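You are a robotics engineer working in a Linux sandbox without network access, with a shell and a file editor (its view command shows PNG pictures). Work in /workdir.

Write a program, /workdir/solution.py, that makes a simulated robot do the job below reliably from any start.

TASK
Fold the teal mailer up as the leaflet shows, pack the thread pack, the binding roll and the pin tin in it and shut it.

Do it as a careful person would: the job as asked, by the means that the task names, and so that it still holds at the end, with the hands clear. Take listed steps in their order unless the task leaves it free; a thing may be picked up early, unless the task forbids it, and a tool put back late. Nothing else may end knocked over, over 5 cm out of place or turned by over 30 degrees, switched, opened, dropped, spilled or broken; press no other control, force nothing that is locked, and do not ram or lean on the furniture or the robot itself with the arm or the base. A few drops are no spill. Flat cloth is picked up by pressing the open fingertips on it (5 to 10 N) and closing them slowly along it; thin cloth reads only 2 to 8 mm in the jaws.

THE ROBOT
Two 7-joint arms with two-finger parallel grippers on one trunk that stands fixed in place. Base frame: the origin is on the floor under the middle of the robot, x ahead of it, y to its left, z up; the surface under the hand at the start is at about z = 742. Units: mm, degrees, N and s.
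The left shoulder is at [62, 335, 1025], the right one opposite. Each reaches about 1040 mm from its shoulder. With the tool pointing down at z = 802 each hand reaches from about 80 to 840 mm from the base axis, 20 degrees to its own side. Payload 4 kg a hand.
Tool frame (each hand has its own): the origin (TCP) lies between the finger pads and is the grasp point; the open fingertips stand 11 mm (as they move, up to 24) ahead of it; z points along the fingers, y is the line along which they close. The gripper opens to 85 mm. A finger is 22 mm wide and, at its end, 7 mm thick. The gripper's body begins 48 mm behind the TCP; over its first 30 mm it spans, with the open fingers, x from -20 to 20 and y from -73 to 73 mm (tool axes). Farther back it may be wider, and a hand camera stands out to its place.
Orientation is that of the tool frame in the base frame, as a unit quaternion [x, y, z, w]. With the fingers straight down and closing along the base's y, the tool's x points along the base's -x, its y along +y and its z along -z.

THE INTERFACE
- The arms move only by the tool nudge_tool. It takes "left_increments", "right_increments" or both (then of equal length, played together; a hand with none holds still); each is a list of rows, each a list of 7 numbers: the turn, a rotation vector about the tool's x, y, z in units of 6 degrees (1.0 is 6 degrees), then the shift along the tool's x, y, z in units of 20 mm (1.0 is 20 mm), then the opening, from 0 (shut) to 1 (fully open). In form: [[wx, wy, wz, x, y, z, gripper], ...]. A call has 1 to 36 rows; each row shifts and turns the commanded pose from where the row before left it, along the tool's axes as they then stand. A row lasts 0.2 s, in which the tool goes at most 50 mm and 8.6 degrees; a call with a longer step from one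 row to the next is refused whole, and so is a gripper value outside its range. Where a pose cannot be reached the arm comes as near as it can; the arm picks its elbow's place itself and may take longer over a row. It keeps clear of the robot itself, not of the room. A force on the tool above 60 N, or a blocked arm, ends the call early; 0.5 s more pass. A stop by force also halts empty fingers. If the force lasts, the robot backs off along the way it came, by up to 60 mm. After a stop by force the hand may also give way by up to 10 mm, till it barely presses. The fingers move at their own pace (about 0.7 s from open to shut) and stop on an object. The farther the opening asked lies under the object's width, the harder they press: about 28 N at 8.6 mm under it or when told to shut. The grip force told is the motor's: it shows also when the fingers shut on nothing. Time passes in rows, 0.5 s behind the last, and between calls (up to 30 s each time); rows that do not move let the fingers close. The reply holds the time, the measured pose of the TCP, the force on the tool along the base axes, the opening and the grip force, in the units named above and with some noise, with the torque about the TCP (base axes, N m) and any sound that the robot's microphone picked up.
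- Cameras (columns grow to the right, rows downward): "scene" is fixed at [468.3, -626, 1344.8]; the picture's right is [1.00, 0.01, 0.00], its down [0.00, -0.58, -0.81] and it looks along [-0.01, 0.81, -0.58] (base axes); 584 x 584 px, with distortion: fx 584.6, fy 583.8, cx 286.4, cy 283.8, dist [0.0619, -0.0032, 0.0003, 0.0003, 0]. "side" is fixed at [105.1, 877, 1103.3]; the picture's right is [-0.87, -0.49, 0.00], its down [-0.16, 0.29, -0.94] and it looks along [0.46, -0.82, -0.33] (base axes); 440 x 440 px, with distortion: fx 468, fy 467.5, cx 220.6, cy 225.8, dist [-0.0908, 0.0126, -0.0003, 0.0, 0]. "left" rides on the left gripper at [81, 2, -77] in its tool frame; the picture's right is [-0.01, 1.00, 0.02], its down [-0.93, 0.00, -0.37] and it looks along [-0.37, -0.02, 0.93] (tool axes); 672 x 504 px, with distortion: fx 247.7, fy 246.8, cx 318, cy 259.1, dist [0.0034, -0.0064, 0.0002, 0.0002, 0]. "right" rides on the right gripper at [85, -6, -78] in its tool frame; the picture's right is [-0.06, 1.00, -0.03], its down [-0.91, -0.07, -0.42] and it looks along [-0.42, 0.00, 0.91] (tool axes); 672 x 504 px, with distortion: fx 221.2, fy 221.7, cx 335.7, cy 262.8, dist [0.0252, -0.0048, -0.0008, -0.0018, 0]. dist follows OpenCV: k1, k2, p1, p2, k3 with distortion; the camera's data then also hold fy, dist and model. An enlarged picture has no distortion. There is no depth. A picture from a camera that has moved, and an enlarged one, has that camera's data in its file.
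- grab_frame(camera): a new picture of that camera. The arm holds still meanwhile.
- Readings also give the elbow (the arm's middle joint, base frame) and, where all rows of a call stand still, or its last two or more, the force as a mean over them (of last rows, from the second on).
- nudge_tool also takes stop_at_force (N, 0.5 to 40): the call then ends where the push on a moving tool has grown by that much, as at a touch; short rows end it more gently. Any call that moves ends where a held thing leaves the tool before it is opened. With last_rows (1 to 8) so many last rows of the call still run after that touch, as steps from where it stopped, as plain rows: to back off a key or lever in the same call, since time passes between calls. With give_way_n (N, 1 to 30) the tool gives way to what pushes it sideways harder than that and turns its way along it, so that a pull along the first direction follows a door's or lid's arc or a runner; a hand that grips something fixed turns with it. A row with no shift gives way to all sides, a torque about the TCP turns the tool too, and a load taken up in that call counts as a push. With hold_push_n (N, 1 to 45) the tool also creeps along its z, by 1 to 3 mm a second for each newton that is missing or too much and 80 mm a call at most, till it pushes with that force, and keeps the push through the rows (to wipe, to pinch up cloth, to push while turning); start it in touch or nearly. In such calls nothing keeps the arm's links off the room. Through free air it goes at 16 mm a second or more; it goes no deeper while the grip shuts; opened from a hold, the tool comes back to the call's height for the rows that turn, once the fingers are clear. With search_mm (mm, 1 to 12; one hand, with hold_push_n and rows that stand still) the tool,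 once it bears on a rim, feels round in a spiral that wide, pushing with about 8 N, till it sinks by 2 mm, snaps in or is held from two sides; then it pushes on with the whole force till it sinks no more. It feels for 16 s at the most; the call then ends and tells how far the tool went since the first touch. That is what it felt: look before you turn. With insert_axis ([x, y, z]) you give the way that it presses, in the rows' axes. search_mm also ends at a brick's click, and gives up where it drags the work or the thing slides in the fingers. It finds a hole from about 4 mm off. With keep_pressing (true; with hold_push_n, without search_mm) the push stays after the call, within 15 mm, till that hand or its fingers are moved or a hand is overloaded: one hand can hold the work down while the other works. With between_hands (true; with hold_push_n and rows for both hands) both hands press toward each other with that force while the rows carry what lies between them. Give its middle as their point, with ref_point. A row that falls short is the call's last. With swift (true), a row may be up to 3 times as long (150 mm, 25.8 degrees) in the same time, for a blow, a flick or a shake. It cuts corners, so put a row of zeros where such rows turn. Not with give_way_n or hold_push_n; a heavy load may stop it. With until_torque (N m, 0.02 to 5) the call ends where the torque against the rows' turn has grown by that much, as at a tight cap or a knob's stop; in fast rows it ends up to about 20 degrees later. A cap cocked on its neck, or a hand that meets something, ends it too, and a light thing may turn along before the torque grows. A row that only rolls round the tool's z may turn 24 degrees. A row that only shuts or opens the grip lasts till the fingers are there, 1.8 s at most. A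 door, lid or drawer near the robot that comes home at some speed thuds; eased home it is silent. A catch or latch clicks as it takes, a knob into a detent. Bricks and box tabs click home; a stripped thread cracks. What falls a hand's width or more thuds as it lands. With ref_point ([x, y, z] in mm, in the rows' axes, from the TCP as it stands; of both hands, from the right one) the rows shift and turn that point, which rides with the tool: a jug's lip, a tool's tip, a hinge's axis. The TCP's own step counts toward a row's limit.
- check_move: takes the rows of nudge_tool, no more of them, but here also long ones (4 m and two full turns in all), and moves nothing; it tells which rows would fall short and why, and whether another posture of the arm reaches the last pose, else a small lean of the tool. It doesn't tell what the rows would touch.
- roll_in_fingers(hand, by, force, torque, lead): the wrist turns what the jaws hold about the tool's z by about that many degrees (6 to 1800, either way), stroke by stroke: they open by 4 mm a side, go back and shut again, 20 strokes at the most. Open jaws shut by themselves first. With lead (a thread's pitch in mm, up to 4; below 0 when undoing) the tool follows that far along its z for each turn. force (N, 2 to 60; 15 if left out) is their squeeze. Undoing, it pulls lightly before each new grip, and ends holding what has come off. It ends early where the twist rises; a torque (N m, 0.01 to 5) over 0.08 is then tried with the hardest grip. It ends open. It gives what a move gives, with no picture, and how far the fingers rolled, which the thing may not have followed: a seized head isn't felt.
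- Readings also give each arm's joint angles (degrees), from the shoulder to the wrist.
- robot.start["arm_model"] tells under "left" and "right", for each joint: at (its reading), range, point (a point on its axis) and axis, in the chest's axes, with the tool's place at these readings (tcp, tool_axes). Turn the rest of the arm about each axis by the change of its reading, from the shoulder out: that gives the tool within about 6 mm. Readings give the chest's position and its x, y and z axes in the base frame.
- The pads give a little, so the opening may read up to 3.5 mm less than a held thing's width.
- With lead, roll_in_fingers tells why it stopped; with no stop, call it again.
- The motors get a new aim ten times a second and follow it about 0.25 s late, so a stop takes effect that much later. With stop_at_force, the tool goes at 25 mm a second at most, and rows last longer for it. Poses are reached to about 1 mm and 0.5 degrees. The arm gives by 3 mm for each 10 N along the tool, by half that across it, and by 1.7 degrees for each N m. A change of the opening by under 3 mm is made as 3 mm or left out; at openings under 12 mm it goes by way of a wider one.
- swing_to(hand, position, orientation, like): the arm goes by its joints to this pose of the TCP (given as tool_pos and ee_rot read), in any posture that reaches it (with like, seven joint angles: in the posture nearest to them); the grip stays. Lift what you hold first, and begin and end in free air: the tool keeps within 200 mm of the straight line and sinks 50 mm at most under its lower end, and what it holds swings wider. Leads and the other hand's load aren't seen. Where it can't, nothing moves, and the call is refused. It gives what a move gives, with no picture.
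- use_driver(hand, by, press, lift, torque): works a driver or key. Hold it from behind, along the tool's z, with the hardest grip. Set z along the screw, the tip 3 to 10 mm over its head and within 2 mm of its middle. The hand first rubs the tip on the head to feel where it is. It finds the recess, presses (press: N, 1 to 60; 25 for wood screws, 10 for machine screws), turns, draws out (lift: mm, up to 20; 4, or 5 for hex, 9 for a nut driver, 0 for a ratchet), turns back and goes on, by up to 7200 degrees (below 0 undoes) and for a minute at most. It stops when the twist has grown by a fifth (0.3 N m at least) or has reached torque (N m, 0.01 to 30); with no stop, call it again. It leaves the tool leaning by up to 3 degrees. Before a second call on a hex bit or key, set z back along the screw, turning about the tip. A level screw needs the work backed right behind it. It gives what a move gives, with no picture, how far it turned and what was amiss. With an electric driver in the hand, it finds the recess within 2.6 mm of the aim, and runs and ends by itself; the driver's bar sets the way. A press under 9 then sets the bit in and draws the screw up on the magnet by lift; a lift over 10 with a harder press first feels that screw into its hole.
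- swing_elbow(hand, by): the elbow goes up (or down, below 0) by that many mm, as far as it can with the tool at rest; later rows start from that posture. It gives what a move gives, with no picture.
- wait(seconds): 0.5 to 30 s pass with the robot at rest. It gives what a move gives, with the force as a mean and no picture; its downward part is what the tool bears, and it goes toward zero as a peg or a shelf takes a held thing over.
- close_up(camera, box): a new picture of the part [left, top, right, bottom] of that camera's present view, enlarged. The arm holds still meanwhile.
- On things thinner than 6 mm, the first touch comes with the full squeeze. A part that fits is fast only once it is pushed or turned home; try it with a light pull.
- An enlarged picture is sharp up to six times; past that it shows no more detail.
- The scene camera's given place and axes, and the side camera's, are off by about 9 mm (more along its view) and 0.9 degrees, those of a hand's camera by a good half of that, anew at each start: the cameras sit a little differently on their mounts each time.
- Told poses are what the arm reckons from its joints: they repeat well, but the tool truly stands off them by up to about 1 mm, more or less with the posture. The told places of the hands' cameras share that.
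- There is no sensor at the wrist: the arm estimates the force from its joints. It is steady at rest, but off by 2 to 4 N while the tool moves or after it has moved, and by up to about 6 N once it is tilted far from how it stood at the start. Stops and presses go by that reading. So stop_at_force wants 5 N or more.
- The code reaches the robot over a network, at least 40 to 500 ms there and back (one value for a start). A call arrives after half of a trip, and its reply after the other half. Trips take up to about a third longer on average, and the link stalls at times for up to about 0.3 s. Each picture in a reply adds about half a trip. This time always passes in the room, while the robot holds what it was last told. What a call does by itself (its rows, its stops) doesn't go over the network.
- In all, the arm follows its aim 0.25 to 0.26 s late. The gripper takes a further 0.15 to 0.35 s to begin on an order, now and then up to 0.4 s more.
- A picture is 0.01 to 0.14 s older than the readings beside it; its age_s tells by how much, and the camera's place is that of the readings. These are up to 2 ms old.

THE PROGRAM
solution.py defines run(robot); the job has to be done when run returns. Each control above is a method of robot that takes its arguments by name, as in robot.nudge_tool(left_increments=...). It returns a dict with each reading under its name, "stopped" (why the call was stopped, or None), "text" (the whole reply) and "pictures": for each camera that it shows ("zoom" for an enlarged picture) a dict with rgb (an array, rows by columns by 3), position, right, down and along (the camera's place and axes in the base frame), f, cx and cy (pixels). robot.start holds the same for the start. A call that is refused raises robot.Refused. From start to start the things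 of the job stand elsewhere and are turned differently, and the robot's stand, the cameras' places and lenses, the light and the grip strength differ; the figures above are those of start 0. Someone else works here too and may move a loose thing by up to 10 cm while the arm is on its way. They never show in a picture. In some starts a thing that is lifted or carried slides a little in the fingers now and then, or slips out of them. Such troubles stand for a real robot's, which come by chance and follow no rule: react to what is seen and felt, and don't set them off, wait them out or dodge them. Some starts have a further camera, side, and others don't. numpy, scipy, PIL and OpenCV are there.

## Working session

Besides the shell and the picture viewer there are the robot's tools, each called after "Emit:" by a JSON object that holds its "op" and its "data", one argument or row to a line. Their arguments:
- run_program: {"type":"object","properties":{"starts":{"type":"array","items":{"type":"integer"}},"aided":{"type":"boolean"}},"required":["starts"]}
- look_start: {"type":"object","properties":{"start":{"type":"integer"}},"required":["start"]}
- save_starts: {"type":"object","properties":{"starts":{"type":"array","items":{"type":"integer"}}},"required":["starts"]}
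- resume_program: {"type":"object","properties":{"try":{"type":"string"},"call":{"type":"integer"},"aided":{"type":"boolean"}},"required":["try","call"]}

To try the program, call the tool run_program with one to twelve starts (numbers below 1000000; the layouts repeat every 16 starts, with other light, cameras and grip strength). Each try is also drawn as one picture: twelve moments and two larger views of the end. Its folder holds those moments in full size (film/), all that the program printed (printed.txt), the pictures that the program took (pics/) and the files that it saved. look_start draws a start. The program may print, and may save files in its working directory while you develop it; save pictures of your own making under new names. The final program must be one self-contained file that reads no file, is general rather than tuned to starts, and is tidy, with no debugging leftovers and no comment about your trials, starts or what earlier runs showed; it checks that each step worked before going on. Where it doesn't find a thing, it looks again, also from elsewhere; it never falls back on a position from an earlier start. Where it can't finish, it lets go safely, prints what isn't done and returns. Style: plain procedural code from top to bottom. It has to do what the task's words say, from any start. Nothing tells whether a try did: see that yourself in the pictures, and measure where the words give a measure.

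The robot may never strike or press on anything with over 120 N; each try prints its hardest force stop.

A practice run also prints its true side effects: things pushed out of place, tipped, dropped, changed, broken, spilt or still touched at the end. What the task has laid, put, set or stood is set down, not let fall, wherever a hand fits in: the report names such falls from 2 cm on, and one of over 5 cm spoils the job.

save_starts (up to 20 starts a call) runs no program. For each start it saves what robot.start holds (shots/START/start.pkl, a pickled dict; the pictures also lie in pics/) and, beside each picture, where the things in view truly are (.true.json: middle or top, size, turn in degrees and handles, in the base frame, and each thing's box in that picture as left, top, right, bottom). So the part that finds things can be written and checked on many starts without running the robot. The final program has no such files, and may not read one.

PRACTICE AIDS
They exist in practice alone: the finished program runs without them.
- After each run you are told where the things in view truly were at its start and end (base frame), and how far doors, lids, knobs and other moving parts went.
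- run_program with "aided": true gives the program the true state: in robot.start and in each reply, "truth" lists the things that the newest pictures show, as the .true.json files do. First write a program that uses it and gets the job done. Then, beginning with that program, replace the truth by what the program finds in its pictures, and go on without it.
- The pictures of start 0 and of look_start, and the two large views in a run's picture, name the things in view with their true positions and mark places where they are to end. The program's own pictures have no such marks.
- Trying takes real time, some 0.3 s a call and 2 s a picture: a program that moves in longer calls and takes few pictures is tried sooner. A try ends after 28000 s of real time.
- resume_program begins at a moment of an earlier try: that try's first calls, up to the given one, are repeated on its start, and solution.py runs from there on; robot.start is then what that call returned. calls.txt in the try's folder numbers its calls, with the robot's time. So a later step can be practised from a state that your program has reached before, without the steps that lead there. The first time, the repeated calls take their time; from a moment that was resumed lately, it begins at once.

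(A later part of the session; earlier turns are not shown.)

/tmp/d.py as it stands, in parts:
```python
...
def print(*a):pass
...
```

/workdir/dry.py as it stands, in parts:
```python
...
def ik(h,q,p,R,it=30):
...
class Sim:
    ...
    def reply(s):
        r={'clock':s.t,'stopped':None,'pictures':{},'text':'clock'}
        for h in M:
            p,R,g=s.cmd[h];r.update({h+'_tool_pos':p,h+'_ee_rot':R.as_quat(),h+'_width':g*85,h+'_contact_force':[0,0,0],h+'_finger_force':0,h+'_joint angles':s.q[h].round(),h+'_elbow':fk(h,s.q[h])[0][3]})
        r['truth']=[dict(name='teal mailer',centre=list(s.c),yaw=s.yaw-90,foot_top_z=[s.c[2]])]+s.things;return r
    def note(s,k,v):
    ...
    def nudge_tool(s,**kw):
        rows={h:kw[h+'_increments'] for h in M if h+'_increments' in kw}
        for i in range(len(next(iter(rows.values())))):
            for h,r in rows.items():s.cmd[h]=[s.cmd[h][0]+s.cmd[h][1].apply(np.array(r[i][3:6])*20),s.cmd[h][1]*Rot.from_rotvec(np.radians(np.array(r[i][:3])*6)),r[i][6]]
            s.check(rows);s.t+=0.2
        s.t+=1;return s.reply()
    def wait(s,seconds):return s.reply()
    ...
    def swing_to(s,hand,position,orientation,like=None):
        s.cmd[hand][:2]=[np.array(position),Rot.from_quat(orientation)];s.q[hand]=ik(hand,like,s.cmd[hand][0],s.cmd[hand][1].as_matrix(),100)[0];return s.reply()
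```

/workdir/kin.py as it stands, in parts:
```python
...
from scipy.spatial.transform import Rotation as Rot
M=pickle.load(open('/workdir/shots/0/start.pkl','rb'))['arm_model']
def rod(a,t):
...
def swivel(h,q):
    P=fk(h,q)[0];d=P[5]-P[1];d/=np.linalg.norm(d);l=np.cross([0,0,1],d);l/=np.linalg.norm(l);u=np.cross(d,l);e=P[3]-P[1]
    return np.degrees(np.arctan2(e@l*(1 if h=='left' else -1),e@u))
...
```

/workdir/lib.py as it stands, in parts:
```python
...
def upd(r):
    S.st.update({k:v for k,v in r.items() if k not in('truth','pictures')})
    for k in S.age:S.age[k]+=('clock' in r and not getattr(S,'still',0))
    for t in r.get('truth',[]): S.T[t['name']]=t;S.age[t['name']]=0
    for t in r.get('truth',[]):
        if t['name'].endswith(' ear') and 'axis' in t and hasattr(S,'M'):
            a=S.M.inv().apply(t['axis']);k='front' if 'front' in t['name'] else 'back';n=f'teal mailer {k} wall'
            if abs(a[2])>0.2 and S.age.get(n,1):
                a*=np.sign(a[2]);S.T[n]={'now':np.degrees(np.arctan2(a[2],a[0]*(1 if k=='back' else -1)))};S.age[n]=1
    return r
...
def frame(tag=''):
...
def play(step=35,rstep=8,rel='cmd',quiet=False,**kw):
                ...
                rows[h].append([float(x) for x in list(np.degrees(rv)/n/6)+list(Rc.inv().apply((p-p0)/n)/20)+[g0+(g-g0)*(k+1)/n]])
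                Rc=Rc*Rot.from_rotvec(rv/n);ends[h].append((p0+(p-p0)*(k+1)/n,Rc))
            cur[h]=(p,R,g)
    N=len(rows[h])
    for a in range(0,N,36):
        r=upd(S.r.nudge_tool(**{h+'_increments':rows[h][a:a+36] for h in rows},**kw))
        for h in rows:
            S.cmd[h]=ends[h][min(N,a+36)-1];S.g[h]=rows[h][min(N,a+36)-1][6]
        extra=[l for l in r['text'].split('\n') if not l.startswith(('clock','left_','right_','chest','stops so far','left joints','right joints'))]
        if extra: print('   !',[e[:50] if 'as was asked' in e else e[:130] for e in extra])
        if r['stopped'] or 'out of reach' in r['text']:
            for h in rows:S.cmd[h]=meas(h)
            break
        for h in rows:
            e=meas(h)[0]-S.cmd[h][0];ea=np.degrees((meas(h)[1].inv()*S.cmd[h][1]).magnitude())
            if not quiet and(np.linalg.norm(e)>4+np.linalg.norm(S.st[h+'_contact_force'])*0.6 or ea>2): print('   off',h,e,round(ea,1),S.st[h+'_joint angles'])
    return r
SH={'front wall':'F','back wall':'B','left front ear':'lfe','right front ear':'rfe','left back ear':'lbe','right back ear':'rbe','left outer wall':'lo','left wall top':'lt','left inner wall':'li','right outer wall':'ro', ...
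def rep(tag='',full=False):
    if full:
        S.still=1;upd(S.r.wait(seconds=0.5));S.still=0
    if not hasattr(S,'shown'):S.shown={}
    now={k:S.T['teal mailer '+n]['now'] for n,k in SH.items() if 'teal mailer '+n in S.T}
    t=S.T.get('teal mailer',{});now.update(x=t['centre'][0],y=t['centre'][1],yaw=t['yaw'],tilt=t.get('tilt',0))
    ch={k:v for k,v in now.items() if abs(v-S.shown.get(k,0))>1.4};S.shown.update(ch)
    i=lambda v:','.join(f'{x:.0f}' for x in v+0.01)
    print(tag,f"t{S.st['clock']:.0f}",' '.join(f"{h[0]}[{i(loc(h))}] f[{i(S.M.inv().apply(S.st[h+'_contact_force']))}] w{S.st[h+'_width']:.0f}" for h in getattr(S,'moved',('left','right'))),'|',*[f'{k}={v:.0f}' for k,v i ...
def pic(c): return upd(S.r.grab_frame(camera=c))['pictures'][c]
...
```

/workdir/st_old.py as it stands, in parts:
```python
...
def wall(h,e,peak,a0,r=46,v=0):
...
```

View /workdir/pics/a.jpg

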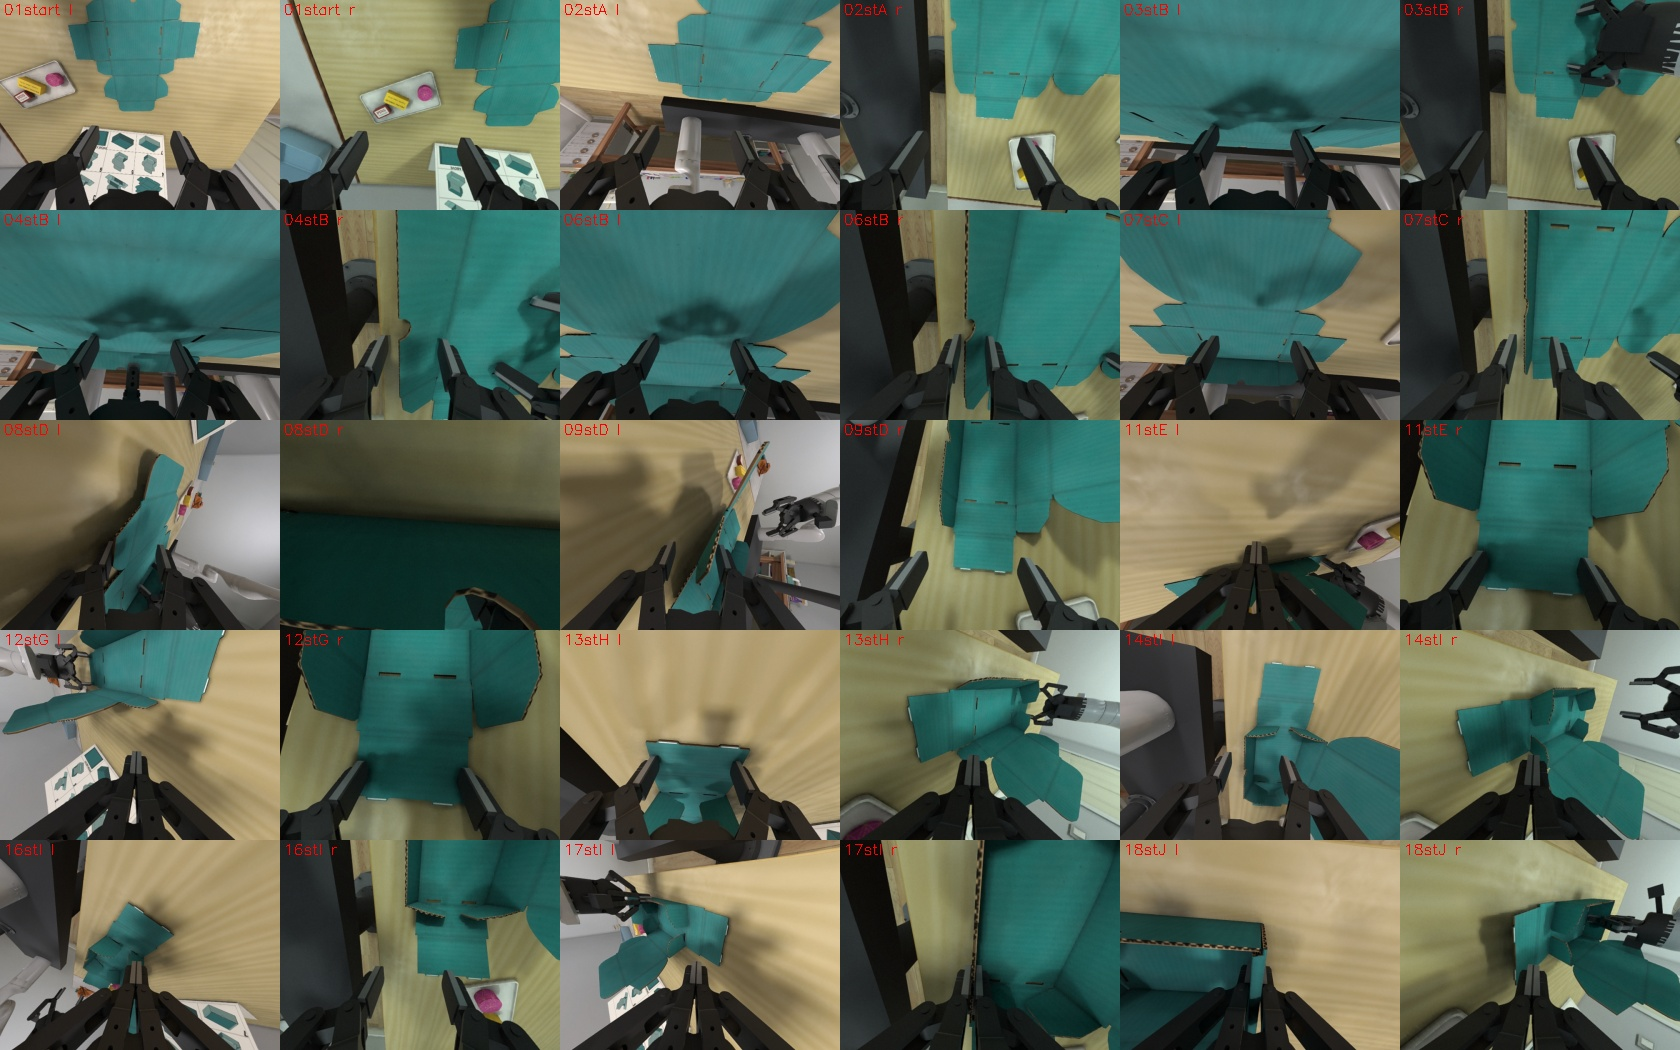

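```bash
cd /workdir; mkdir -p src; cat > src/a_head.py <<'E'
"""Fold the teal mailer, pack the binding roll, the pin tin and the thread pack in it, and shut it.

Lengths are in mm, angles in degrees. Places on the mailer are given in its own frame:
the origin is on the table under the middle of its floor, u runs toward the lid,
v to the left and z up. A waypoint is (TCP, rotation, opening) in the base frame.
"""
from types import SimpleNamespace

import cv2
import numpy as np
from scipy.optimize import least_squares
from scipy.spatial.transform import Rotation

U, V, Z = np.eye(3)
HANDS = ('left', 'right')
SIDE = {'left': 1, 'right': -1}
OTHER = {'left': 'right', 'right': 'left'}
SHOULDER = {'left': np.array([62, 335, 1025.0]), 'right': np.array([62, -335, 1025.0])}
HALF = 1.35  # half the thickness of the board
TRIES = 4

job = SimpleNamespace()  # the robot, its last readings and the poses it was last told
box = SimpleNamespace()  # the mailer as last seen: origin, yaw and the angle of each crease


class Trouble(Exception):
    """A step cannot go on as planned."""


def vec(*values):
    return np.array(values, float)


def cos(degrees):
    return np.cos(np.radians(degrees))


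def sin(degrees):
    return np.sin(np.radians(degrees))


def unit(vectors):
    return vectors / (np.linalg.norm(vectors, axis=-1, keepdims=True) + 1e-12)


def about(axis, degrees):
    return Rotation.from_rotvec(axis * np.radians(degrees))


def bearing(direction):
    return np.degrees(np.arctan2(direction[1], direction[0]))


def to_base(points):
    return box.origin + about(Z, box.yaw).apply(points)


def to_box(points):
    return about(Z, -box.yaw).apply(points - box.origin)


# ---------------------------------------------------------------- moving the hands

def note(reply):
    """Keep the readings of a reply and count the clicks that it heard."""
    job.readings.update(reply)
    job.clicks += sum(line.count('click') for line in reply['text'].splitlines() if 'heard' in line)
    return reply


def measured(hand):
    return (vec(*job.readings[hand + '_tool_pos']), Rotation.from_quat(job.readings[hand + '_ee_rot']),
            job.told[hand][2])


def push_on(hand):
    """The upward force on a hand."""
    return job.readings[hand + '_contact_force'][2]


def tips_ahead(width):
    """How far the fingertips stand ahead of the TCP at this opening."""
    return np.sqrt(57.5 ** 2 - (width / 2 - 5.5) ** 2) - 33


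def pointing(along, camera_side):
    z = unit(along)
    x = unit(camera_side - z * (z @ camera_side))
    return Rotation.from_matrix(np.c_[x, np.cross(z, x), z])


def attitude(hand, back, out, spin):
    """A hand that leans toward the lid by `back` and to its own side by `out`.

    Its camera faces the lid at spin 0, the other hand at spin 90 and the front at spin 180.
    """
    up = unit(vec(np.tan(np.radians(back)), SIDE[hand] * np.tan(np.radians(out)), 1))
    lean = about(unit(np.cross(Z, up)), np.degrees(np.arccos(min(1, up[2]))))
    return lean * about(Z, -SIDE[hand] * spin) * about(U, 180)


def tips_at(point, turn, width=0, pad=None):
    """The waypoint with the fingertips' middle at a point of the mailer's frame.

    With `pad`, the tip of the pad that lies in that direction is put there instead.
    """
    offset = vec(0, 0 if pad is None else np.sign(turn.apply(V) @ pad) * width / 2, tips_ahead(width))
    return to_base(vec(*point) - turn.apply(offset)), about(Z, box.yaw) * turn, width


def finger_extent(turn, direction):
    """How far the shut fingertips reach from their middle in a direction."""
    return np.abs(turn.inv().apply(direction)) @ vec(11, 7, 0)


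def shifted(waypoint, by=(0, 0, 0), width=None):
    tcp, turn, old_width = waypoint
    return tcp + about(Z, box.yaw).apply(vec(*by)), turn, old_width if width is None else width


def swung(waypoint, pivot, axis, degrees):
    """A waypoint turned about a line of the mailer's frame."""
    turn, centre = about(about(Z, box.yaw).apply(axis), degrees), to_base(vec(*pivot))
    return centre + turn.apply(waypoint[0] - centre), turn * waypoint[1], waypoint[2]


def strain(hand, waypoints):
    """By how much the wrist would come too near to the shoulder or too far from it."""
    spans = [np.linalg.norm(tcp - turn.apply(310 * Z) - SHOULDER[hand]) for tcp, turn, _ in waypoints]
    return max(0, 275 - min(spans), max(spans) - 715)


def row_between(a, b):
    turn = np.degrees((a[1].inv() * b[1]).as_rotvec()) / 6
    shift = a[1].inv().apply(b[0] - a[0]) / 20
    return [float(x) for x in (*turn, *shift, np.clip(b[2] / 85, 0, 1))]


def between(a, b, share):
    turn = Rotation.from_rotvec((a[1].inv() * b[1]).as_rotvec() * share)
    return a[0] + (b[0] - a[0]) * share, a[1] * turn, a[2] + (b[2] - a[2]) * share


def apart(a, b):
    return np.linalg.norm(a[0] - b[0]), np.degrees((a[1].inv() * b[1]).magnitude())


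def move(step=35, **paths):
    """Take one hand or both through their waypoints, by at most `step` mm a row."""
    hands = list(paths)
    rows = [[job.told[hand] for hand in hands]]
    for goals in zip(*paths.values()):
        starts = rows[-1]
        count = int(np.ceil(max(1, np.max([apart(a, b) for a, b in zip(starts, goals)] / vec(step, 8)))))
        rows += [[between(a, b, (k + 1) / count) for a, b in zip(starts, goals)] for k in range(count)]
    rows = rows[1:]
    hitches = 0
    while rows:
        part = [[job.told[hand] for hand in hands]] + rows[:36]
        reply = note(job.robot.nudge_tool(**{
            hand + '_increments': [row_between(a[i], b[i]) for a, b in zip(part, part[1:])]
            for i, hand in enumerate(hands)}))
        job.told.update(zip(hands, part[-1]))
        rows = rows[36:]
        if reply['stopped'] or 'out of reach' in reply['text']:
            job.told.update({hand: measured(hand) for hand in hands})
            gaps = [max(sum(apart(job.told[hand], pose)) for hand, pose in zip(hands, row)) for row in part]
            hitches += 1
            # Card that springs out from between the pads ends a call, but does no harm.
            harmless = 'left the tool' in reply['text'] or (not reply['stopped'] and gaps[-1] < 4)
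            if not harmless or hitches > 5:
                raise Trouble(reply['stopped'] or 'a hand could not reach')
            rows = part[int(np.argmin(gaps)):] + rows if reply['stopped'] else rows


def travel(**paths):
    """Move through free air, and make sure that the hands stand where they were sent."""
    for _ in range(3):
        move(**paths)
        paths = {hand: path[-1:] for hand, path in paths.items()
                 if (apart(measured(hand), path[-1]) > vec(2, 1)).any()}
        if not paths:
            return
        job.told.update({hand: measured(hand) for hand in paths})


def set_jaws(hand, width):
    move(**{hand: [shifted(job.told[hand], width=width)] * 3})


def lookout(hand):
    """The waypoint, clear of the mailer, from which a hand's camera sees all of it."""
    place = vec(max(box.origin[0] - 20, 400), box.origin[1] + SIDE[hand] * 230, box.origin[2] + 170)
    return place, attitude(hand, 0, 52, 90), 85


def clear_hands():
    travel(**{hand: [lookout(hand)] for hand in HANDS})


E
cat > src/c_fold.py <<'E'
# ---------------------------------------------------------------- holding the mailer

def press_down(hand, spot, turn, depth, height):
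    """Pin the board to the table with both open fingertips, coming from `height` above it."""
    touch = tips_at((*spot, 2 * HALF + finger_extent(turn, Z)), turn, 85)
    along = turn.apply(Z)
    inward = -Z - 0.45 * along[2] * along * vec(1, 1, 0)  # the arm gives most along the tool
    travel(**{hand: [shifted(touch, height * Z), shifted(touch, 10 * Z)]})
    free = push_on(hand)
    move(step=5, **{hand: [touch, shifted(touch, depth * inward)]})
    if push_on(hand) - free < 10:
        raise Trouble('the board is not pinned down')


def lift_off(hand, height):
    move(**{hand: [shifted(job.told[hand], about(Z, -box.yaw).apply(measured(hand)[0] - job.told[hand][0]) + up * Z)
                   for up in (0, 8, height)]})


def front_grip(hand, height=35, width=0, lean=0):
    """The waypoint with the front wall between the pads; the wall leans outward by `lean`."""
    return tips_at((-59 - height * sin(lean), SIDE[hand] * 45, HALF + height * cos(lean)),
                   attitude(hand, -lean, 0, 90), width)


def grip_front_wall(hand, lean=0):
    travel(**{hand: [front_grip(hand, 105, 60, lean)]})
    move(**{hand: [front_grip(hand, 35, 60, lean)] + [front_grip(hand, lean=lean)] * 3})
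    if not 1 < job.readings[hand + '_width'] < 7:
        raise Trouble('the front wall is not in the jaws')


def release_front_wall(hand, lean=0):
    set_jaws(hand, 50)
    move(**{hand: [front_grip(hand, 90, 50, lean)]})


# ---------------------------------------------------------------- front and back wall

def on_wall(angle, inset=14):
    """Where, out from its crease and up, a fingertip bears on a wall that stands at `angle`."""
    if angle < 90:
        return 59.5 * cos(angle) + HALF * sin(angle), HALF + 59.5 * sin(angle) - inset
    return (59.5 - inset) * cos(angle) + HALF * sin(angle), HALF + (59.5 - inset) * sin(angle) - HALF * cos(angle)


def front_pad(out, up, width):
    return tips_at((-59 - out, -25, up), attitude('right', -6, 0, 90), width, pad=-U)


def start_front_wall(attempt):
    """Push a pad against the edge of the flat front wall and lift it by that edge."""
    press_down('left', (14, -25), attitude('left', 32, 0, 0), 16, 120)
    locate()
    down, push = 6 + attempt, 14 + attempt
    path = [(67.5, 4), (66.5, -down), (60.5, -down), (59.5 - push / 2, -down)] + [(59.5 - push, -down)] * 2
    path += [(59.5 * cos(a) - np.interp(a, [20, 60], [push, 6]), 59.5 * sin(a) - np.interp(a, [0, 45], [0, 4]))
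             for a in (0, 4, 8, 12, 16, 22, 30, 38, 46, 54, 62)]
    path += [(36, 47), (52, 32), (68, 20), (72, 70)]
    travel(right=[front_pad(67.5, 80, 51), front_pad(67.5, 15, 51)])
    move(right=[front_pad(out, up, 51) for out, up in path])
    lift_off('left', 90)


def fold_front_wall(attempt):
    """Fold the front wall far over, so that it springs back to nearly upright."""
    press_down('left', (115, -25), attitude('left', 15, 0, 0), 12, 120)
    locate()
    first = min(box.fold['front'] - 10, 60)
    angles = np.r_[np.arange(first, 155, 10), 165 + 2 * attempt]
    path = [front_pad(*on_wall(a, np.interp(a, [15, 60, 90], [13, 11, 14])), 34) for a in angles]
    travel(right=[shifted(path[0], (-10, 0, 70)), shifted(path[0], (-10, 0, 2))])
    move(right=path)
    move(right=[front_pad(*on_wall(a), 34) for a in np.linspace(160, 60, 8)] + [front_pad(32, 90, 34)])
    lift_off('left', 90)


def under_wing(angle, slew, v=113, lift=0):
    """The left jaw round the left wing, with the lid at `angle`; `slew` swings the hand toward the lid's end."""
    normal = vec(-sin(angle), 0, cos(angle))
    slew *= min(1, angle / 80)
    along = -vec(sin(58) * sin(slew), sin(58) * cos(slew), cos(58))
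    point = vec(59 + 118 * cos(angle), v, 118 * sin(angle)) + (lift + np.interp(angle, [0, 30], [9, 0])) * normal
    return tips_at(point, pointing(along, np.cross(normal, along)), 51, pad=-normal)


def pin_right_flap():
    turns = [about(Z, slew) * attitude('right', 0, out, 90) for out in (35, 27) for slew in (0, 10, 20, 28)]
    turn = min(turns, key=lambda t: strain('right', [tips_at((0, -190, z), t, 85) for z in (0, 60)]))
    travel(right=[tips_at((-20, -190, 110), turn, 85)])
    press_down('right', (0, -190), turn, 15, 60)


def raise_back_wall(attempt):
    """Tip the blank by its front wall, slip a finger under the left wing and swing the lid up by it."""
    slew = min(range(0, 61, 5), key=lambda s: strain('left', [under_wing(a, s) for a in range(0, 136, 15)]))
    first = box.fold['back'] if box.fold['back'] > 10 else 0
    outside = [under_wing(first, slew, 200, 80), under_wing(first, slew, 160, 40), under_wing(first, slew, 152)]
    if first:
        travel(left=outside)
        move(left=[under_wing(first - 5, slew)])
    else:
        grip_front_wall('right', lean=8)
        locate('front')
        travel(left=outside)
        tipped = [swung(job.told['right'], (0, -160, 0), U, a) for a in (3, 5, 8.5 + attempt)]
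        move(right=tipped)
        move(left=[under_wing(0, slew, 135), under_wing(0, slew)])
        move(right=tipped[::-1])
        release_front_wall('right', lean=8)
    turn = about(Z, -0.6 * max(0, box.yaw)) * attitude('right', -15, 0, 180)
    press_down('right', (-12, -20), turn, 12, 120)
    move(left=[under_wing(a, slew) for a in np.linspace(first + 10, 100, 10)])
    move(left=[under_wing(a, slew) for a in range(85, 24, -10)])
    lift_off('right', 100)
    pin_right_flap()
    move(left=[under_wing(a, slew) for a in range(35, 136, 10)])
    move(left=[under_wing(a, slew) for a in range(125, 50, -10)] + [under_wing(55, slew, 190)])
    lift_off('right', 100)


def fold_back_wall(attempt):
    """Fold the back wall far over from behind, so that it springs back to nearly upright."""
    def behind(out, up, v=40):
        return tips_at((70 + out, v, up), attitude('left', 15, 15, 0))

    pin_right_flap()
    locate()
    approach = [behind(110, 110, 215), behind(125, 50, 130), behind(125, 46)]
    path = [behind(out, 46) for out in (70, 45, 25)]
    path += [behind(*on_wall(a, 13.5)) for a in np.linspace(80, 166 + 2 * attempt, 9)]
    travel(left=approach)
    move(left=path)
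    move(left=(approach + path)[::-1])
    lift_off('right', 100)


def slide_mailer(attempt):
    """Slide the mailer by its front wall to the work place."""
    grip_front_wall('right', lean=8)
    locate('front')
    x, y, yaw = job.work_place
    goal = swung(job.told['right'], (0, 0, 0), Z, yaw - box.yaw)
    move(step=15, right=[shifted(goal, to_box(vec(x, y, box.origin[2])))])
    box.origin[:2], box.yaw = (x, y), yaw
    release_front_wall('right', lean=8)


def choose_work_place():
    """A place where both arms reach all round the mailer and its right flap keeps off the tray."""
    flap_end = np.c_[np.linspace(-60, 60, 5), np.full(5, -224)]
    things = np.array([thing.middle for thing in job.things.values()])

    def cost(place):
        room = np.linalg.norm((place + flap_end)[:, None] - things, axis=2).min()
        return np.linalg.norm(place - vec(420, 210)) + 5 * max(0, 125 - room)

    return (*min((vec(x, y) for x in range(390, 451, 10) for y in range(190, 271, 10)), key=cost), 4)


def at_work_place():
    return np.linalg.norm(box.origin[:2] - job.work_place[:2]) < 30 and abs(box.yaw - job.work_place[2]) < 8


# ---------------------------------------------------------------- ears and side walls

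def on_ear(hand, end, angle):
    """The shut fingertips behind an ear that stands at `angle`; `end` is 1 at the back, -1 at the front."""
    side = SIDE[hand]
    turn = attitude(hand, -5 * end, np.interp(angle, [30, 120], [40, 50]), 180)
    along, normal = vec(-end * sin(angle), side * cos(angle), 0), vec(-end * cos(angle), -side * sin(angle), 0)
    return tips_at(vec(end * 59, side * 94.6, 17) + 44 * along - (HALF + finger_extent(turn, normal)) * normal, turn)


def ear_is_in(name):
    return box.fold[name] > 84


def fold_ears(hand, attempt):
    """Fold the two ears of one side far in, while the other hand holds the front wall."""
    side = SIDE[hand]
    grip_front_wall(OTHER[hand])
    locate('front')
    for end, name in ((1, hand + ' back ear'), (-1, hand + ' front ear')):
        if ear_is_in(name):
            continue
        peak = (168 if end > 0 else 160) + 5 * attempt
        turn = attitude(hand, -5 * end, 40, 180)
        travel(**{hand: [tips_at((end * 120, side * 195, 100), turn), tips_at((end * 120, side * 165, 30), turn)]})
        move(**{hand: [on_ear(hand, end, a) for a in np.r_[-42, np.linspace(-15, peak, 14)]]})
        move(**{hand: [on_ear(hand, end, a) for a in np.linspace(peak, 70, 7)]
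                + [tips_at((end * 5, side * 160, 60), turn), tips_at((0, side * 190, 100), turn)]})
    release_front_wall(OTHER[hand])


def inner_pad(hand, v, z, out, width=0):
    """The pad that is nearer to the mailer's middle at (v, z) on the hand's own side."""
    return tips_at((-3, SIDE[hand] * v, z), attitude(hand, 0, out, 180), width, pad=-SIDE[hand] * V)


def raise_side_flap(hand):
    """Bring the outer wall upright and the inner wall over the ears. The other hand holds the front wall."""
    side, holder = SIDE[hand], OTHER[hand]
    angle = box.fold[hand + ' outer']
    if box.fold[hand + ' top'] + box.fold[hand + ' inner'] > 45:
        def astride(z, a):
            return swung(inner_pad(hand, 62, z, 0, 44), (0, side * 98, 0), U, side * (a - 90))
        travel(**{hand: [astride(130, max(angle, 40))]})
        move(**{hand: [astride(52, a) for a in np.linspace(max(angle, 40), 92, 6)]})
        return
    if angle < 25:
        travel(**{hand: [inner_pad(hand, 240, 90, 48), inner_pad(hand, 235, 31, 48)]})
        tipped = [swung(job.told[holder], (0, -side * 100, 0), U, side * a) for a in (0, 4, 8, 11.5)]
        move(**{holder: tipped})
        move(**{hand: [inner_pad(hand, 220, 31, 48), inner_pad(hand, 203, 31, 48)]})
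        move(**{holder: tipped[::-1]})
    else:
        travel(**{hand: [inner_pad(hand, 240, 90, 48), inner_pad(hand, 230, 40, 48)]})
    path = [inner_pad(hand, 98 + (110 - a / 9) * cos(a) + 8 * sin(a), (110 - a / 9) * sin(a),
                      np.interp(a, [50, 90], [48, 12])) for a in range(20, 91, 10)]
    path += [inner_pad(hand, *pose) for pose in ((95, 97, 8, 10), (82, 89, 4, 25), (72, 78, 0, 44), (66, 68, 0, 44))]
    move(**{hand: path})


def square_walls(hand):
    """Draw the front and back wall upright by pressing on the two ears of the hand's side."""
    def on_ears(z, width):
        return tips_at((1.5, SIDE[hand] * 96, z), attitude(hand, 0.5, 3, 90), width)

    release_front_wall(hand)
    travel(**{hand: [on_ears(88, 85)]})
    move(**{hand: [on_ears(68, 85), on_ears(56, 85)]})
    move(**{hand: [on_ears(55, 76), on_ears(53, 67), on_ears(51, 58), on_ears(49, 48), on_ears(49, 48)]})


def roll_inner_wall(hand):
    """Wipe the inner wall down with one finger, pinch it to the outer wall and drag its tabs into the slots."""
    free = push_on(hand)
    move(**{hand: [inner_pad(hand, 66, z, 0, 44) for z in (52, 45, 35)]})
    if push_on(hand) - free > 18:
        raise Trouble('the inner wall does not roll in')
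    move(**{hand: [inner_pad(hand, 66, 25, 0, 38), inner_pad(hand, 67, 16, 0, 34)]})
    move(**{hand: [inner_pad(hand, 100 - width, z, out, width) for width, z, out in
                   ((30, 13, 0), (27, 12, 0), (24, 12, 1), (21, 12, 2), (18, 12, 4), (15, 12.5, 4), (15, 12.5, 4))]})
    move(**{hand: [inner_pad(hand, 89.5, 15, 0, 10.5)] * 2 + [inner_pad(hand, 94.5, 17, 0, 0)] * 3})
    move(step=3, **{hand: [inner_pad(hand, 94.5, 1, 0, 0)]})
    lift_off(hand, 0)
    set_jaws(hand, 34)
    travel(**{hand: [tips_at((-3, SIDE[hand] * 94, 85), attitude(hand, 0, 0, 180), 34)]})


def press_home(hand, spot, turn, heights, force):
    """Press on a spot with the shut fingertips, deeper and deeper, till the push reaches `force`."""
    travel(**{hand: [tips_at((*spot, z), turn) for z in (85, 85, 85, 72)]})
    free = push_on(hand)
    for z in heights:
        move(step=5, **{hand: [tips_at((*spot, z), turn)]})
        if push_on(hand) - free > force:
            break
    lift_off(hand, 50)


def fold_side(hand, attempt):
    """Fold one side wall up, roll it over the ears and click its tabs home."""
    holder = OTHER[hand]
    clicks = job.clicks
    grip_front_wall(holder)
    locate('front')
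    if not side_is_rolled(hand):
        raise_side_flap(hand)
        if not side_is_rolled(holder):
            square_walls(holder)
        roll_inner_wall(hand)
    press_home(hand, (-3, SIDE[hand] * 93), attitude(hand, 0, 0, 180), (57, 53, 50), 16 + 4 * attempt)
    job.latched[hand] = job.clicks > clicks or attempt > 1
    if job.told[holder][2] == 0:
        release_front_wall(holder)
    else:
        lift_off(holder, 50)


def side_is_rolled(hand):
    return box.fold[hand + ' outer'] > 82 and box.fold[hand + ' top'] + box.fold[hand + ' inner'] > 160


E
cat > src/e_lid.py <<'E'
# ---------------------------------------------------------------- wings, tuck flap and lid

def on_tuck(lid, tuck, depth, v, lift=0):
    """The point of the tuck flap that lies `depth` from its crease and `lift` off its outer face."""
    crease = vec(59 - 114.5 * sin(lid), v, 59 + HALF + 114.5 * cos(lid))
    return crease + depth * vec(-sin(lid + tuck), 0, cos(lid + tuck)) + lift * vec(cos(lid + tuck), 0, sin(lid + tuck))


def tuck_grip(hand, lid, tuck, width=0, off=0):
    """The waypoint with a corner of the tuck flap between the pads, or drawn back from it by `off`."""
    rise, depth = (55, 22) if hand == 'left' else (28, 30)
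    along, outward = vec(-sin(lid + tuck), 0, cos(lid + tuck)), SIDE[hand] * V
    back = cos(rise) * outward + sin(rise) * along
    return tips_at(on_tuck(lid, tuck, depth, SIDE[hand] * 55) + off * back, pointing(-back, along), width)


def lid_angles():
    """How far the lid leans forward from upright, and how far the tuck flap is folded."""
    return box.fold['lid'] + box.fold['back'] - 90, box.fold['tuck']


def grip_tuck(hand):
    lid, tuck = lid_angles()
    travel(**{hand: [tuck_grip(hand, lid, tuck, 50, 110), tuck_grip(hand, lid, tuck, 50, 60)]})
    move(**{hand: [tuck_grip(hand, lid, tuck, 50)] + [tuck_grip(hand, lid, tuck)] * 3})
    if not 1 < job.readings[hand + '_width'] < 7:
        raise Trouble('the tuck flap is not in the jaws')


def release_tuck(hand):
    set_jaws(hand, 34)
    tcp, turn, width = job.told[hand]
    move(**{hand: [(tcp - turn.apply(100 * Z), turn, width)]})


def wing_is_in(hand):
    return box.fold[hand + ' wing'] > 87


def fold_wing(hand, attempt):
    """Sweep a wing round with one finger and pinch it against the lid, while the other hand holds the tuck flap."""
    def jaw(out, forward, width=32, z=120):
        return tips_at((59 - forward, SIDE[hand] * (94 + out), z), attitude(hand, 0, 50, 90), width, pad=-U)

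    grip_tuck(OTHER[hand])
    move(**{OTHER[hand]: [tuck_grip(OTHER[hand], 0, 0)]})
    locate('lid', 'tuck')
    job.pinch -= np.clip(0.6 * (90 - box.fold[hand + ' wing']), 1, 4) if box.fold[hand + ' wing'] > 70 else 0
    travel(**{hand: [jaw(85, -25, z=160), jaw(85, -25)]})
    move(**{hand: [jaw(*at) for at in ((36, -25), (36, -10), (35, 3), (28, 15), (16, 23), (0, 27), (-20, 27), (-32, 27))]})
    move(**{hand: [jaw(-36, 20, 24)] + [jaw(-36, job.pinch - HALF, job.pinch)] * 3})
    set_jaws(hand, 32)
    move(**{hand: [jaw(-30, 27), jaw(30, 27), jaw(70, 27, z=140)]})
    release_tuck(OTHER[hand])


def backing(z, off=0):
    """The open left fingers against the outside of the back wall."""
    return tips_at((67.5 + HALF + off, 15, z), about(U, -12) * attitude('left', 30, 0, 0), 85)


def way_behind():
    return [tips_at((130, 190, 150), attitude('left', 15, 25, 45), 85), backing(120, 50), backing(40, 12)]


def fold_tuck(attempt):
    """Roll the tuck flap over and bend the lid part of the way down. The flap keeps enough spring to hold the lid shut."""
    travel(left=way_behind())
    move(left=[backing(40)])
    locate()
    grip_tuck('right')
    poses = [(0, tuck) for tuck in np.linspace(box.fold['tuck'], 100 + 3 * attempt, 11)]
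    poses += [(5, 85), (15, 72), (25, 62), (35, 52), (45, 45), (55, 38), (45, 42), (35, 46), (25, 50)]
    move(right=[tuck_grip('right', *pose) for pose in poses])
    release_tuck('right')
    move(left=way_behind()[::-1])


def shut_lid(attempt):
    """Steer the tuck flap in behind the front wall with one finger while the other finger brings the lid down."""
    turn = attitude('right', -12, 0, 90)

    def steering(lid, tuck, width=60):
        return tips_at(on_tuck(lid, tuck, 31, -15, HALF), turn, width, pad=-U)

    def on_lid(lid, width):
        return tips_at((59 - 56 * sin(lid), -15, 61.7 + 56 * cos(lid)), turn, width, pad=U)

    travel(left=way_behind())
    move(left=[backing(40)])
    locate()
    lid, tuck = lid_angles()
    path = [steering(lid, tuck, 42), steering(lid + 1, 70, 42), steering(lid + 3, 88, 48)]
    path += [steering(max(a, min(lid + 3, 46)), b + 3 * attempt) for a, b in
             ((33, 98), (40, 108), (46, 117), (52, 122), (57, 122), (62, 121), (67, 116))]
    travel(right=[shifted(path[0], (0, -150, 40)), shifted(path[0], 25 * Z)])
    move(step=10, right=path + [steering(71, 107)])
    move(right=[on_lid(72, 66), on_lid(72, 72), on_lid(73, 78), on_lid(73, 78)])
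    move(right=[on_lid(a, 78) for a in (78, 82, 86, 89)])
    lift_off('right', 110)
    move(left=way_behind()[::-1])


def press_lid(attempt):
    press_home('right', (-42, 0), attitude('right', 0, 0, 90), (61, 58, 55), 7)
    job.lid_pressed = True


E
cat > dev_truth.py <<'E'
# ---- dev: truth instead of vision
import builtins,pickle
np.set_printoptions(precision=1,suppress=True,linewidth=200)
LONG={'front':'front wall','back':'back wall','lid':'lid','tuck':'tuck flap'}
for _h in HANDS:LONG.update({_h+' front ear':_h+' front ear',_h+' back ear':_h+' back ear',_h+' outer':_h+' outer wall',_h+' top':_h+' wall top',_h+' inner':_h+' inner wall',_h+' wing':_h+' lid wing'})
SHORT={k:(k[0].upper() if k in('front','back') else k if ' ' not in k else ''.join(w[0] for w in k.split())) for k in LONG}
D=SimpleNamespace(T={},age={},shown={},stage='',n=0,rec=False,verbose=True,hands=HANDS)
LOCAL=lambda:type(job.robot).__name__=='Sim'
def log(*a):
    if not D.verbose:return
    if LOCAL():return builtins.print(*a)
    with open('log.txt','a') as f: builtins.print(*a,file=f)
_note=note
def note(r):
    for t in r.get('truth',[]):D.T[t['name']]=t;D.age[t['name']]=0
    for t in r.get('truth',[]):
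        if t['name'].endswith(' ear') and 'axis' in t and hasattr(box,'yaw'):
            a=about(Z,-D.T['teal mailer']['yaw']-90).apply(t['axis']);k='front' if 'front' in t['name'] else 'back';n=f'teal mailer {k} wall'
            if abs(a[2])>0.2 and D.age.get(n,1):
                a*=np.sign(a[2]);D.T[n]={'now':np.degrees(np.arctan2(a[2],a[0]*(1 if k=='back' else -1)))};D.age[n]=0.5
    extra=[l for l in r['text'].split('\n') if l and not l.startswith(('clock','left_','right_','chest','stops so far','left joints','right joints','picture','Picture'))]
    if extra and not r.get('pictures'): log('   !',[e.replace('hand out of reach, approached as far as the arm can','OOR')[:110] for e in extra])
    return _note(r)
def true_state():
    t=D.T['teal mailer'];a=[(bearing(q['axis'])-t['yaw']+45)%90-45 for n,q in D.T.items() if 'axis' in q and D.age[n]==0 and abs(q['axis'][2])<0.02 and 'wall' in n]
    return vec(*t['centre'][:2],t['foot_top_z'][0]),t['yaw']+90+(np.mean(a) if a else 0),{k:D.T.get('teal mailer '+n,{}).get('now',0) for k,n in LONG.items()}
def rep(tag=''):
    o,yaw,f=true_state();now={SHORT[k]:v for k,v in f.items()};now.update(x=o[0],y=o[1],yaw=yaw,tilt=D.T['teal mailer'].get('tilt',0))
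    ch={k:v for k,v in now.items() if abs(v-D.shown.get(k,0))>1.9};D.shown.update(ch);i=lambda v:','.join(f'{x:.0f}' for x in v+0.01);R=job.readings
    s=[f"{h[0]}[{i(to_box(measured(h)[0]+measured(h)[1].apply(Z*tips_ahead(R[h+'_width']))))}] f[{i(about(Z,-box.yaw).apply(R[h+'_contact_force']))}] w{R[h+'_width']:.0f}" for h in D.hands if ch or np.linalg.norm(R[h+'_contact_force'])>8]
    if s:log(tag,f"t{R['clock']:.0f}",*s[:1 if len(s)==1 else 0],'|',*[f'{k}={v:.0f}' for k,v in ch.items()])
_move=move
def move(step=35,**paths):
    import sys
    for k in D.age:D.age[k]+=1
    _move(step=step,**paths);D.hands=list(paths);f=sys._getframe(1)
    if f.f_code.co_name!='travel' and getattr(D,'watch',0) and not LOCAL():note(job.robot.wait(seconds=0.5))
    rep(f.f_code.co_name[:12])
def record(tag):
    if LOCAL():return
    if D.rec:ps={c:note(job.robot.grab_frame(camera=c))['pictures'][c] for c in HANDS}
    note(job.robot.wait(seconds=0.5))
    if not D.rec:return
    for p in ps.values():p['png']=cv2.imencode('.png',p.pop('rgb'))[1]
    D.n+=1;pickle.dump(dict(tag=f'{D.stage} {tag}',pics=ps,st={k:v for k,v in job.readings.items() if k not in('pictures','truth','arm_model')},T=D.T,age=D.age,state=true_state()),open(f'rec{D.n:02d}.pkl','wb'))
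def true_locate(*moved):
    record(','.join(moved));box.origin,box.yaw,box.fold=true_state();rep('locate')
def dev_init(robot):
    job.robot=robot;job.readings={};job.clicks=0;job.latched={h:False for h in HANDS};job.pinch=15.5;job.lid_pressed=False;job.packed={};job.things={}
    v=D.verbose;D.verbose=0;note(robot.start);note(robot.wait(seconds=0.5));D.verbose=v
    job.told={h:(0,0,round(job.readings[h+'_width'])) for h in HANDS};job.told={h:measured(h) for h in HANDS}
    if LOCAL():job.told={h:(v[0],v[1],v[2]*85) for h,v in robot.cmd.items()}
    box.origin,box.yaw,box.fold=true_state()
E
cat > drun <<'E'
#!/usr/bin/env python3
import sys,os,glob
from dry import *
from multiprocessing import Pool
for f in ['src/a_head.py','src/c_fold.py','src/e_lid.py','dev_truth.py']:exec(open(f).read())
D.verbose=0
def locate(*a):pass
def push_on(h):return 30*(job.told[h][0][2]<box.origin[2]+12 and job.told[h][2]==85)
_r=Sim.reply
def reply(s):
    r=_r(s)
    for h in HANDS:r[h+'_width']=max(3,r[h+'_width'])
    return r
Sim.reply=reply
def like(h,wp,sw):
    q=ik(h,[0,50,-30,90,0,50,60],wp[0],wp[1].as_matrix(),200)[0]
    for i in range(60):
        q[2]-=np.clip(sw-swivel(h,q),-8,8);q=ik(h,q,wp[0],wp[1].as_matrix())[0]
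    return q
SW={'left':float(os.environ.get('SL',55)),'right':float(os.environ.get('SR',35))}
def one(L):
    r=Sim(L[:3],L[3]);dev_init(r);job.work_place=L[4] if len(L)>4 else (420,210,4)
    for h in HANDS:
        w=lookout(h);r.swing_to(h,w[0],w[1].as_quat(),like(h,w,SW[h]));job.told[h]=w
    st=[(start_front_wall,(),{'front':28}),(fold_front_wall,(),{'front':75}),(raise_back_wall,(),{'back':65}),(fold_back_wall,(),{'back':75}),(slide_mailer,(),{})]
    if len(L)>4:st+=[(fold_ears,('left',),{}),(fold_ears,('right',),{'back':89}),(fold_side,('right',),{'right outer':90,'right top':180}),(fold_side,('left',),{}),(fold_wing,('right',),{}),(fold_wing,('left',),{}),(fold_tuck,(),{'lid':25,'tuck':50}),(shut_lid,(),{}),(press_lid,(),{})]
    out=''
    for f,a,ch in st:
        r.stage=f.__name__+''.join(x[0] for x in a);f(*a,0);clear_hands();box.fold.update(ch)
        bad={k:v for k,v in r.log[r.stage].items() if v<{'4':3,'7':10,'5':10}.get(k[1],10 if k=='gap' else 5)}
        if bad:out+=f" {r.stage}({' '.join(f'{k}:{v:.0f}' for k,v in bad.items())})"
    return f"{L} sw{[round(swivel(h,r.q[h])) for h in HANDS]} t{r.t:.0f}"+out
LAY=[(373,242,744,-3),(460,225,751,12),(508,198,750,28),(364,142,748,-8),(504,264,741,-5),(351,244,734,6),(410,214,743,22),(464,245,736,-23),(437,127,735,0),(362,111,751,-10),(420,277,751,5),(429,46,751,32)]
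LAY+=[(round(x-83*cos(a)),round(y-83*sin(a)),742,a) for x in(435,585) for y in(90,285) for a in(-30,32)]
if len(sys.argv)>1:LAY=[(420,210,z,0,(x,y,a)) for x,y,a,z in eval(sys.argv[1])]
for s in Pool(os.cpu_count()).map(one,LAY):print(s)
E
chmod +x drun; nproc; export OMP_NUM_THREADS=1; time ./drun
```

```text
2
(373, 242, 744, -3) sw[60, 19] t135 start_front_wall(gap:-2 rtrunk:-38) fold_front_wall(gap:-6 rtrunk:-41) raise_back_wall(rtrunk:-29) slide_mailer(rtrunk:-31)
(460, 225, 751, 12) sw[57, 33] t136
(508, 198, 750, 28) sw[57, 42] t140
(364, 142, 748, -8) sw[61, 40] t134 start_front_wall(rtrunk:-9) fold_front_wall(rtrunk:-14)
(504, 264, 741, -5) sw[-140, 32] t135 start_front_wall(gap:-39) fold_front_wall(gap:-42) raise_back_wall(l4:-22 l6:-22 l7:-0) fold_back_wall(l4:-192 l5:-192 l6:-192) slide_mailer(l4:-284 l5:-284 l6:-284)
(351, 244, 734, 6) sw[62, 19] t137 start_front_wall(rtrunk:-47) fold_front_wall(rtrunk:-50) raise_back_wall(rtrunk:-35) slide_mailer(rtrunk:-39)
(410, 214, 743, 22) sw[61, 32] t137
(464, 245, 736, -23) sw[160, 45] t134 start_front_wall(gap:-84) fold_front_wall(gap:-79) raise_back_wall(l3:-184 l4:-184 l6:-184 l7:9) fold_back_wall(l3:-225 l4:-225 l5:7 l6:-225) slide_mailer(l3:-275 l4:-275 l6:-275)
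(437, 127, 735, 0) sw[57, 43] t135
(362, 111, 751, -10) sw[61, 45] t135 fold_front_wall(rtrunk:4)
(420, 277, 751, 5) sw[58, 18] t135 start_front_wall(gap:3) fold_front_wall(gap:-0 rtrunk:3)
(429, 46, 751, 32) sw[59, 47] t141
(363, 132, 742, -30) sw[59, 36] t133 start_front_wall(gap:-29 rtrunk:-48) fold_front_wall(gap:-35 rtrunk:-52) raise_back_wall(rtrunk:-40) slide_mailer(rtrunk:-35)
(365, 46, 742, 32) sw[63, 48] t140
(363, 326, 742, -30) sw[41, 50] t135 start_front_wall(gap:-101 rtrunk:-32) fold_front_wall(gap:-97 r4:-1 rtrunk:-40) raise_back_wall(rtrunk:-57 gap:-19 l6:-30)
(365, 241, 742, 32) sw[64, 27] t140
(513, 132, 742, -30) sw[-35, 51] t134 start_front_wall(gap:-82) fold_front_wall(gap:-87) raise_back_wall(l4:-213 l5:-213 l6:-213) fold_back_wall(l4:-190 l5:-190 l6:-190 l7:8) slide_mailer(l6:-0 l7:-0)
(515, 46, 742, 32) sw[56, 48] t142
(513, 326, 742, -30) sw[-140, -66] t135 start_front_wall(gap:-86 r4:-34 r6:0) fold_front_wall(gap:-82 r4:-34 r6:0 rtrunk:3) raise_back_wall(r4:-38 r6:-0 rtrunk:-54 gap:7 l3:-102 l4:-125 l6:-125 l7:-7) fold_back_wall(r6:0 rtrunk:-48 l4:-166 l5:-166 l6:-166) slide_mailer(r4:-21 r6:-0 rtrunk:-27 l4:-284 l5:-284 l6:-284)
(515, 241, 742, 32) sw[57, 43] t141
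real	0m17.984s
user	0m31.761s
sys	0m0.162s
```

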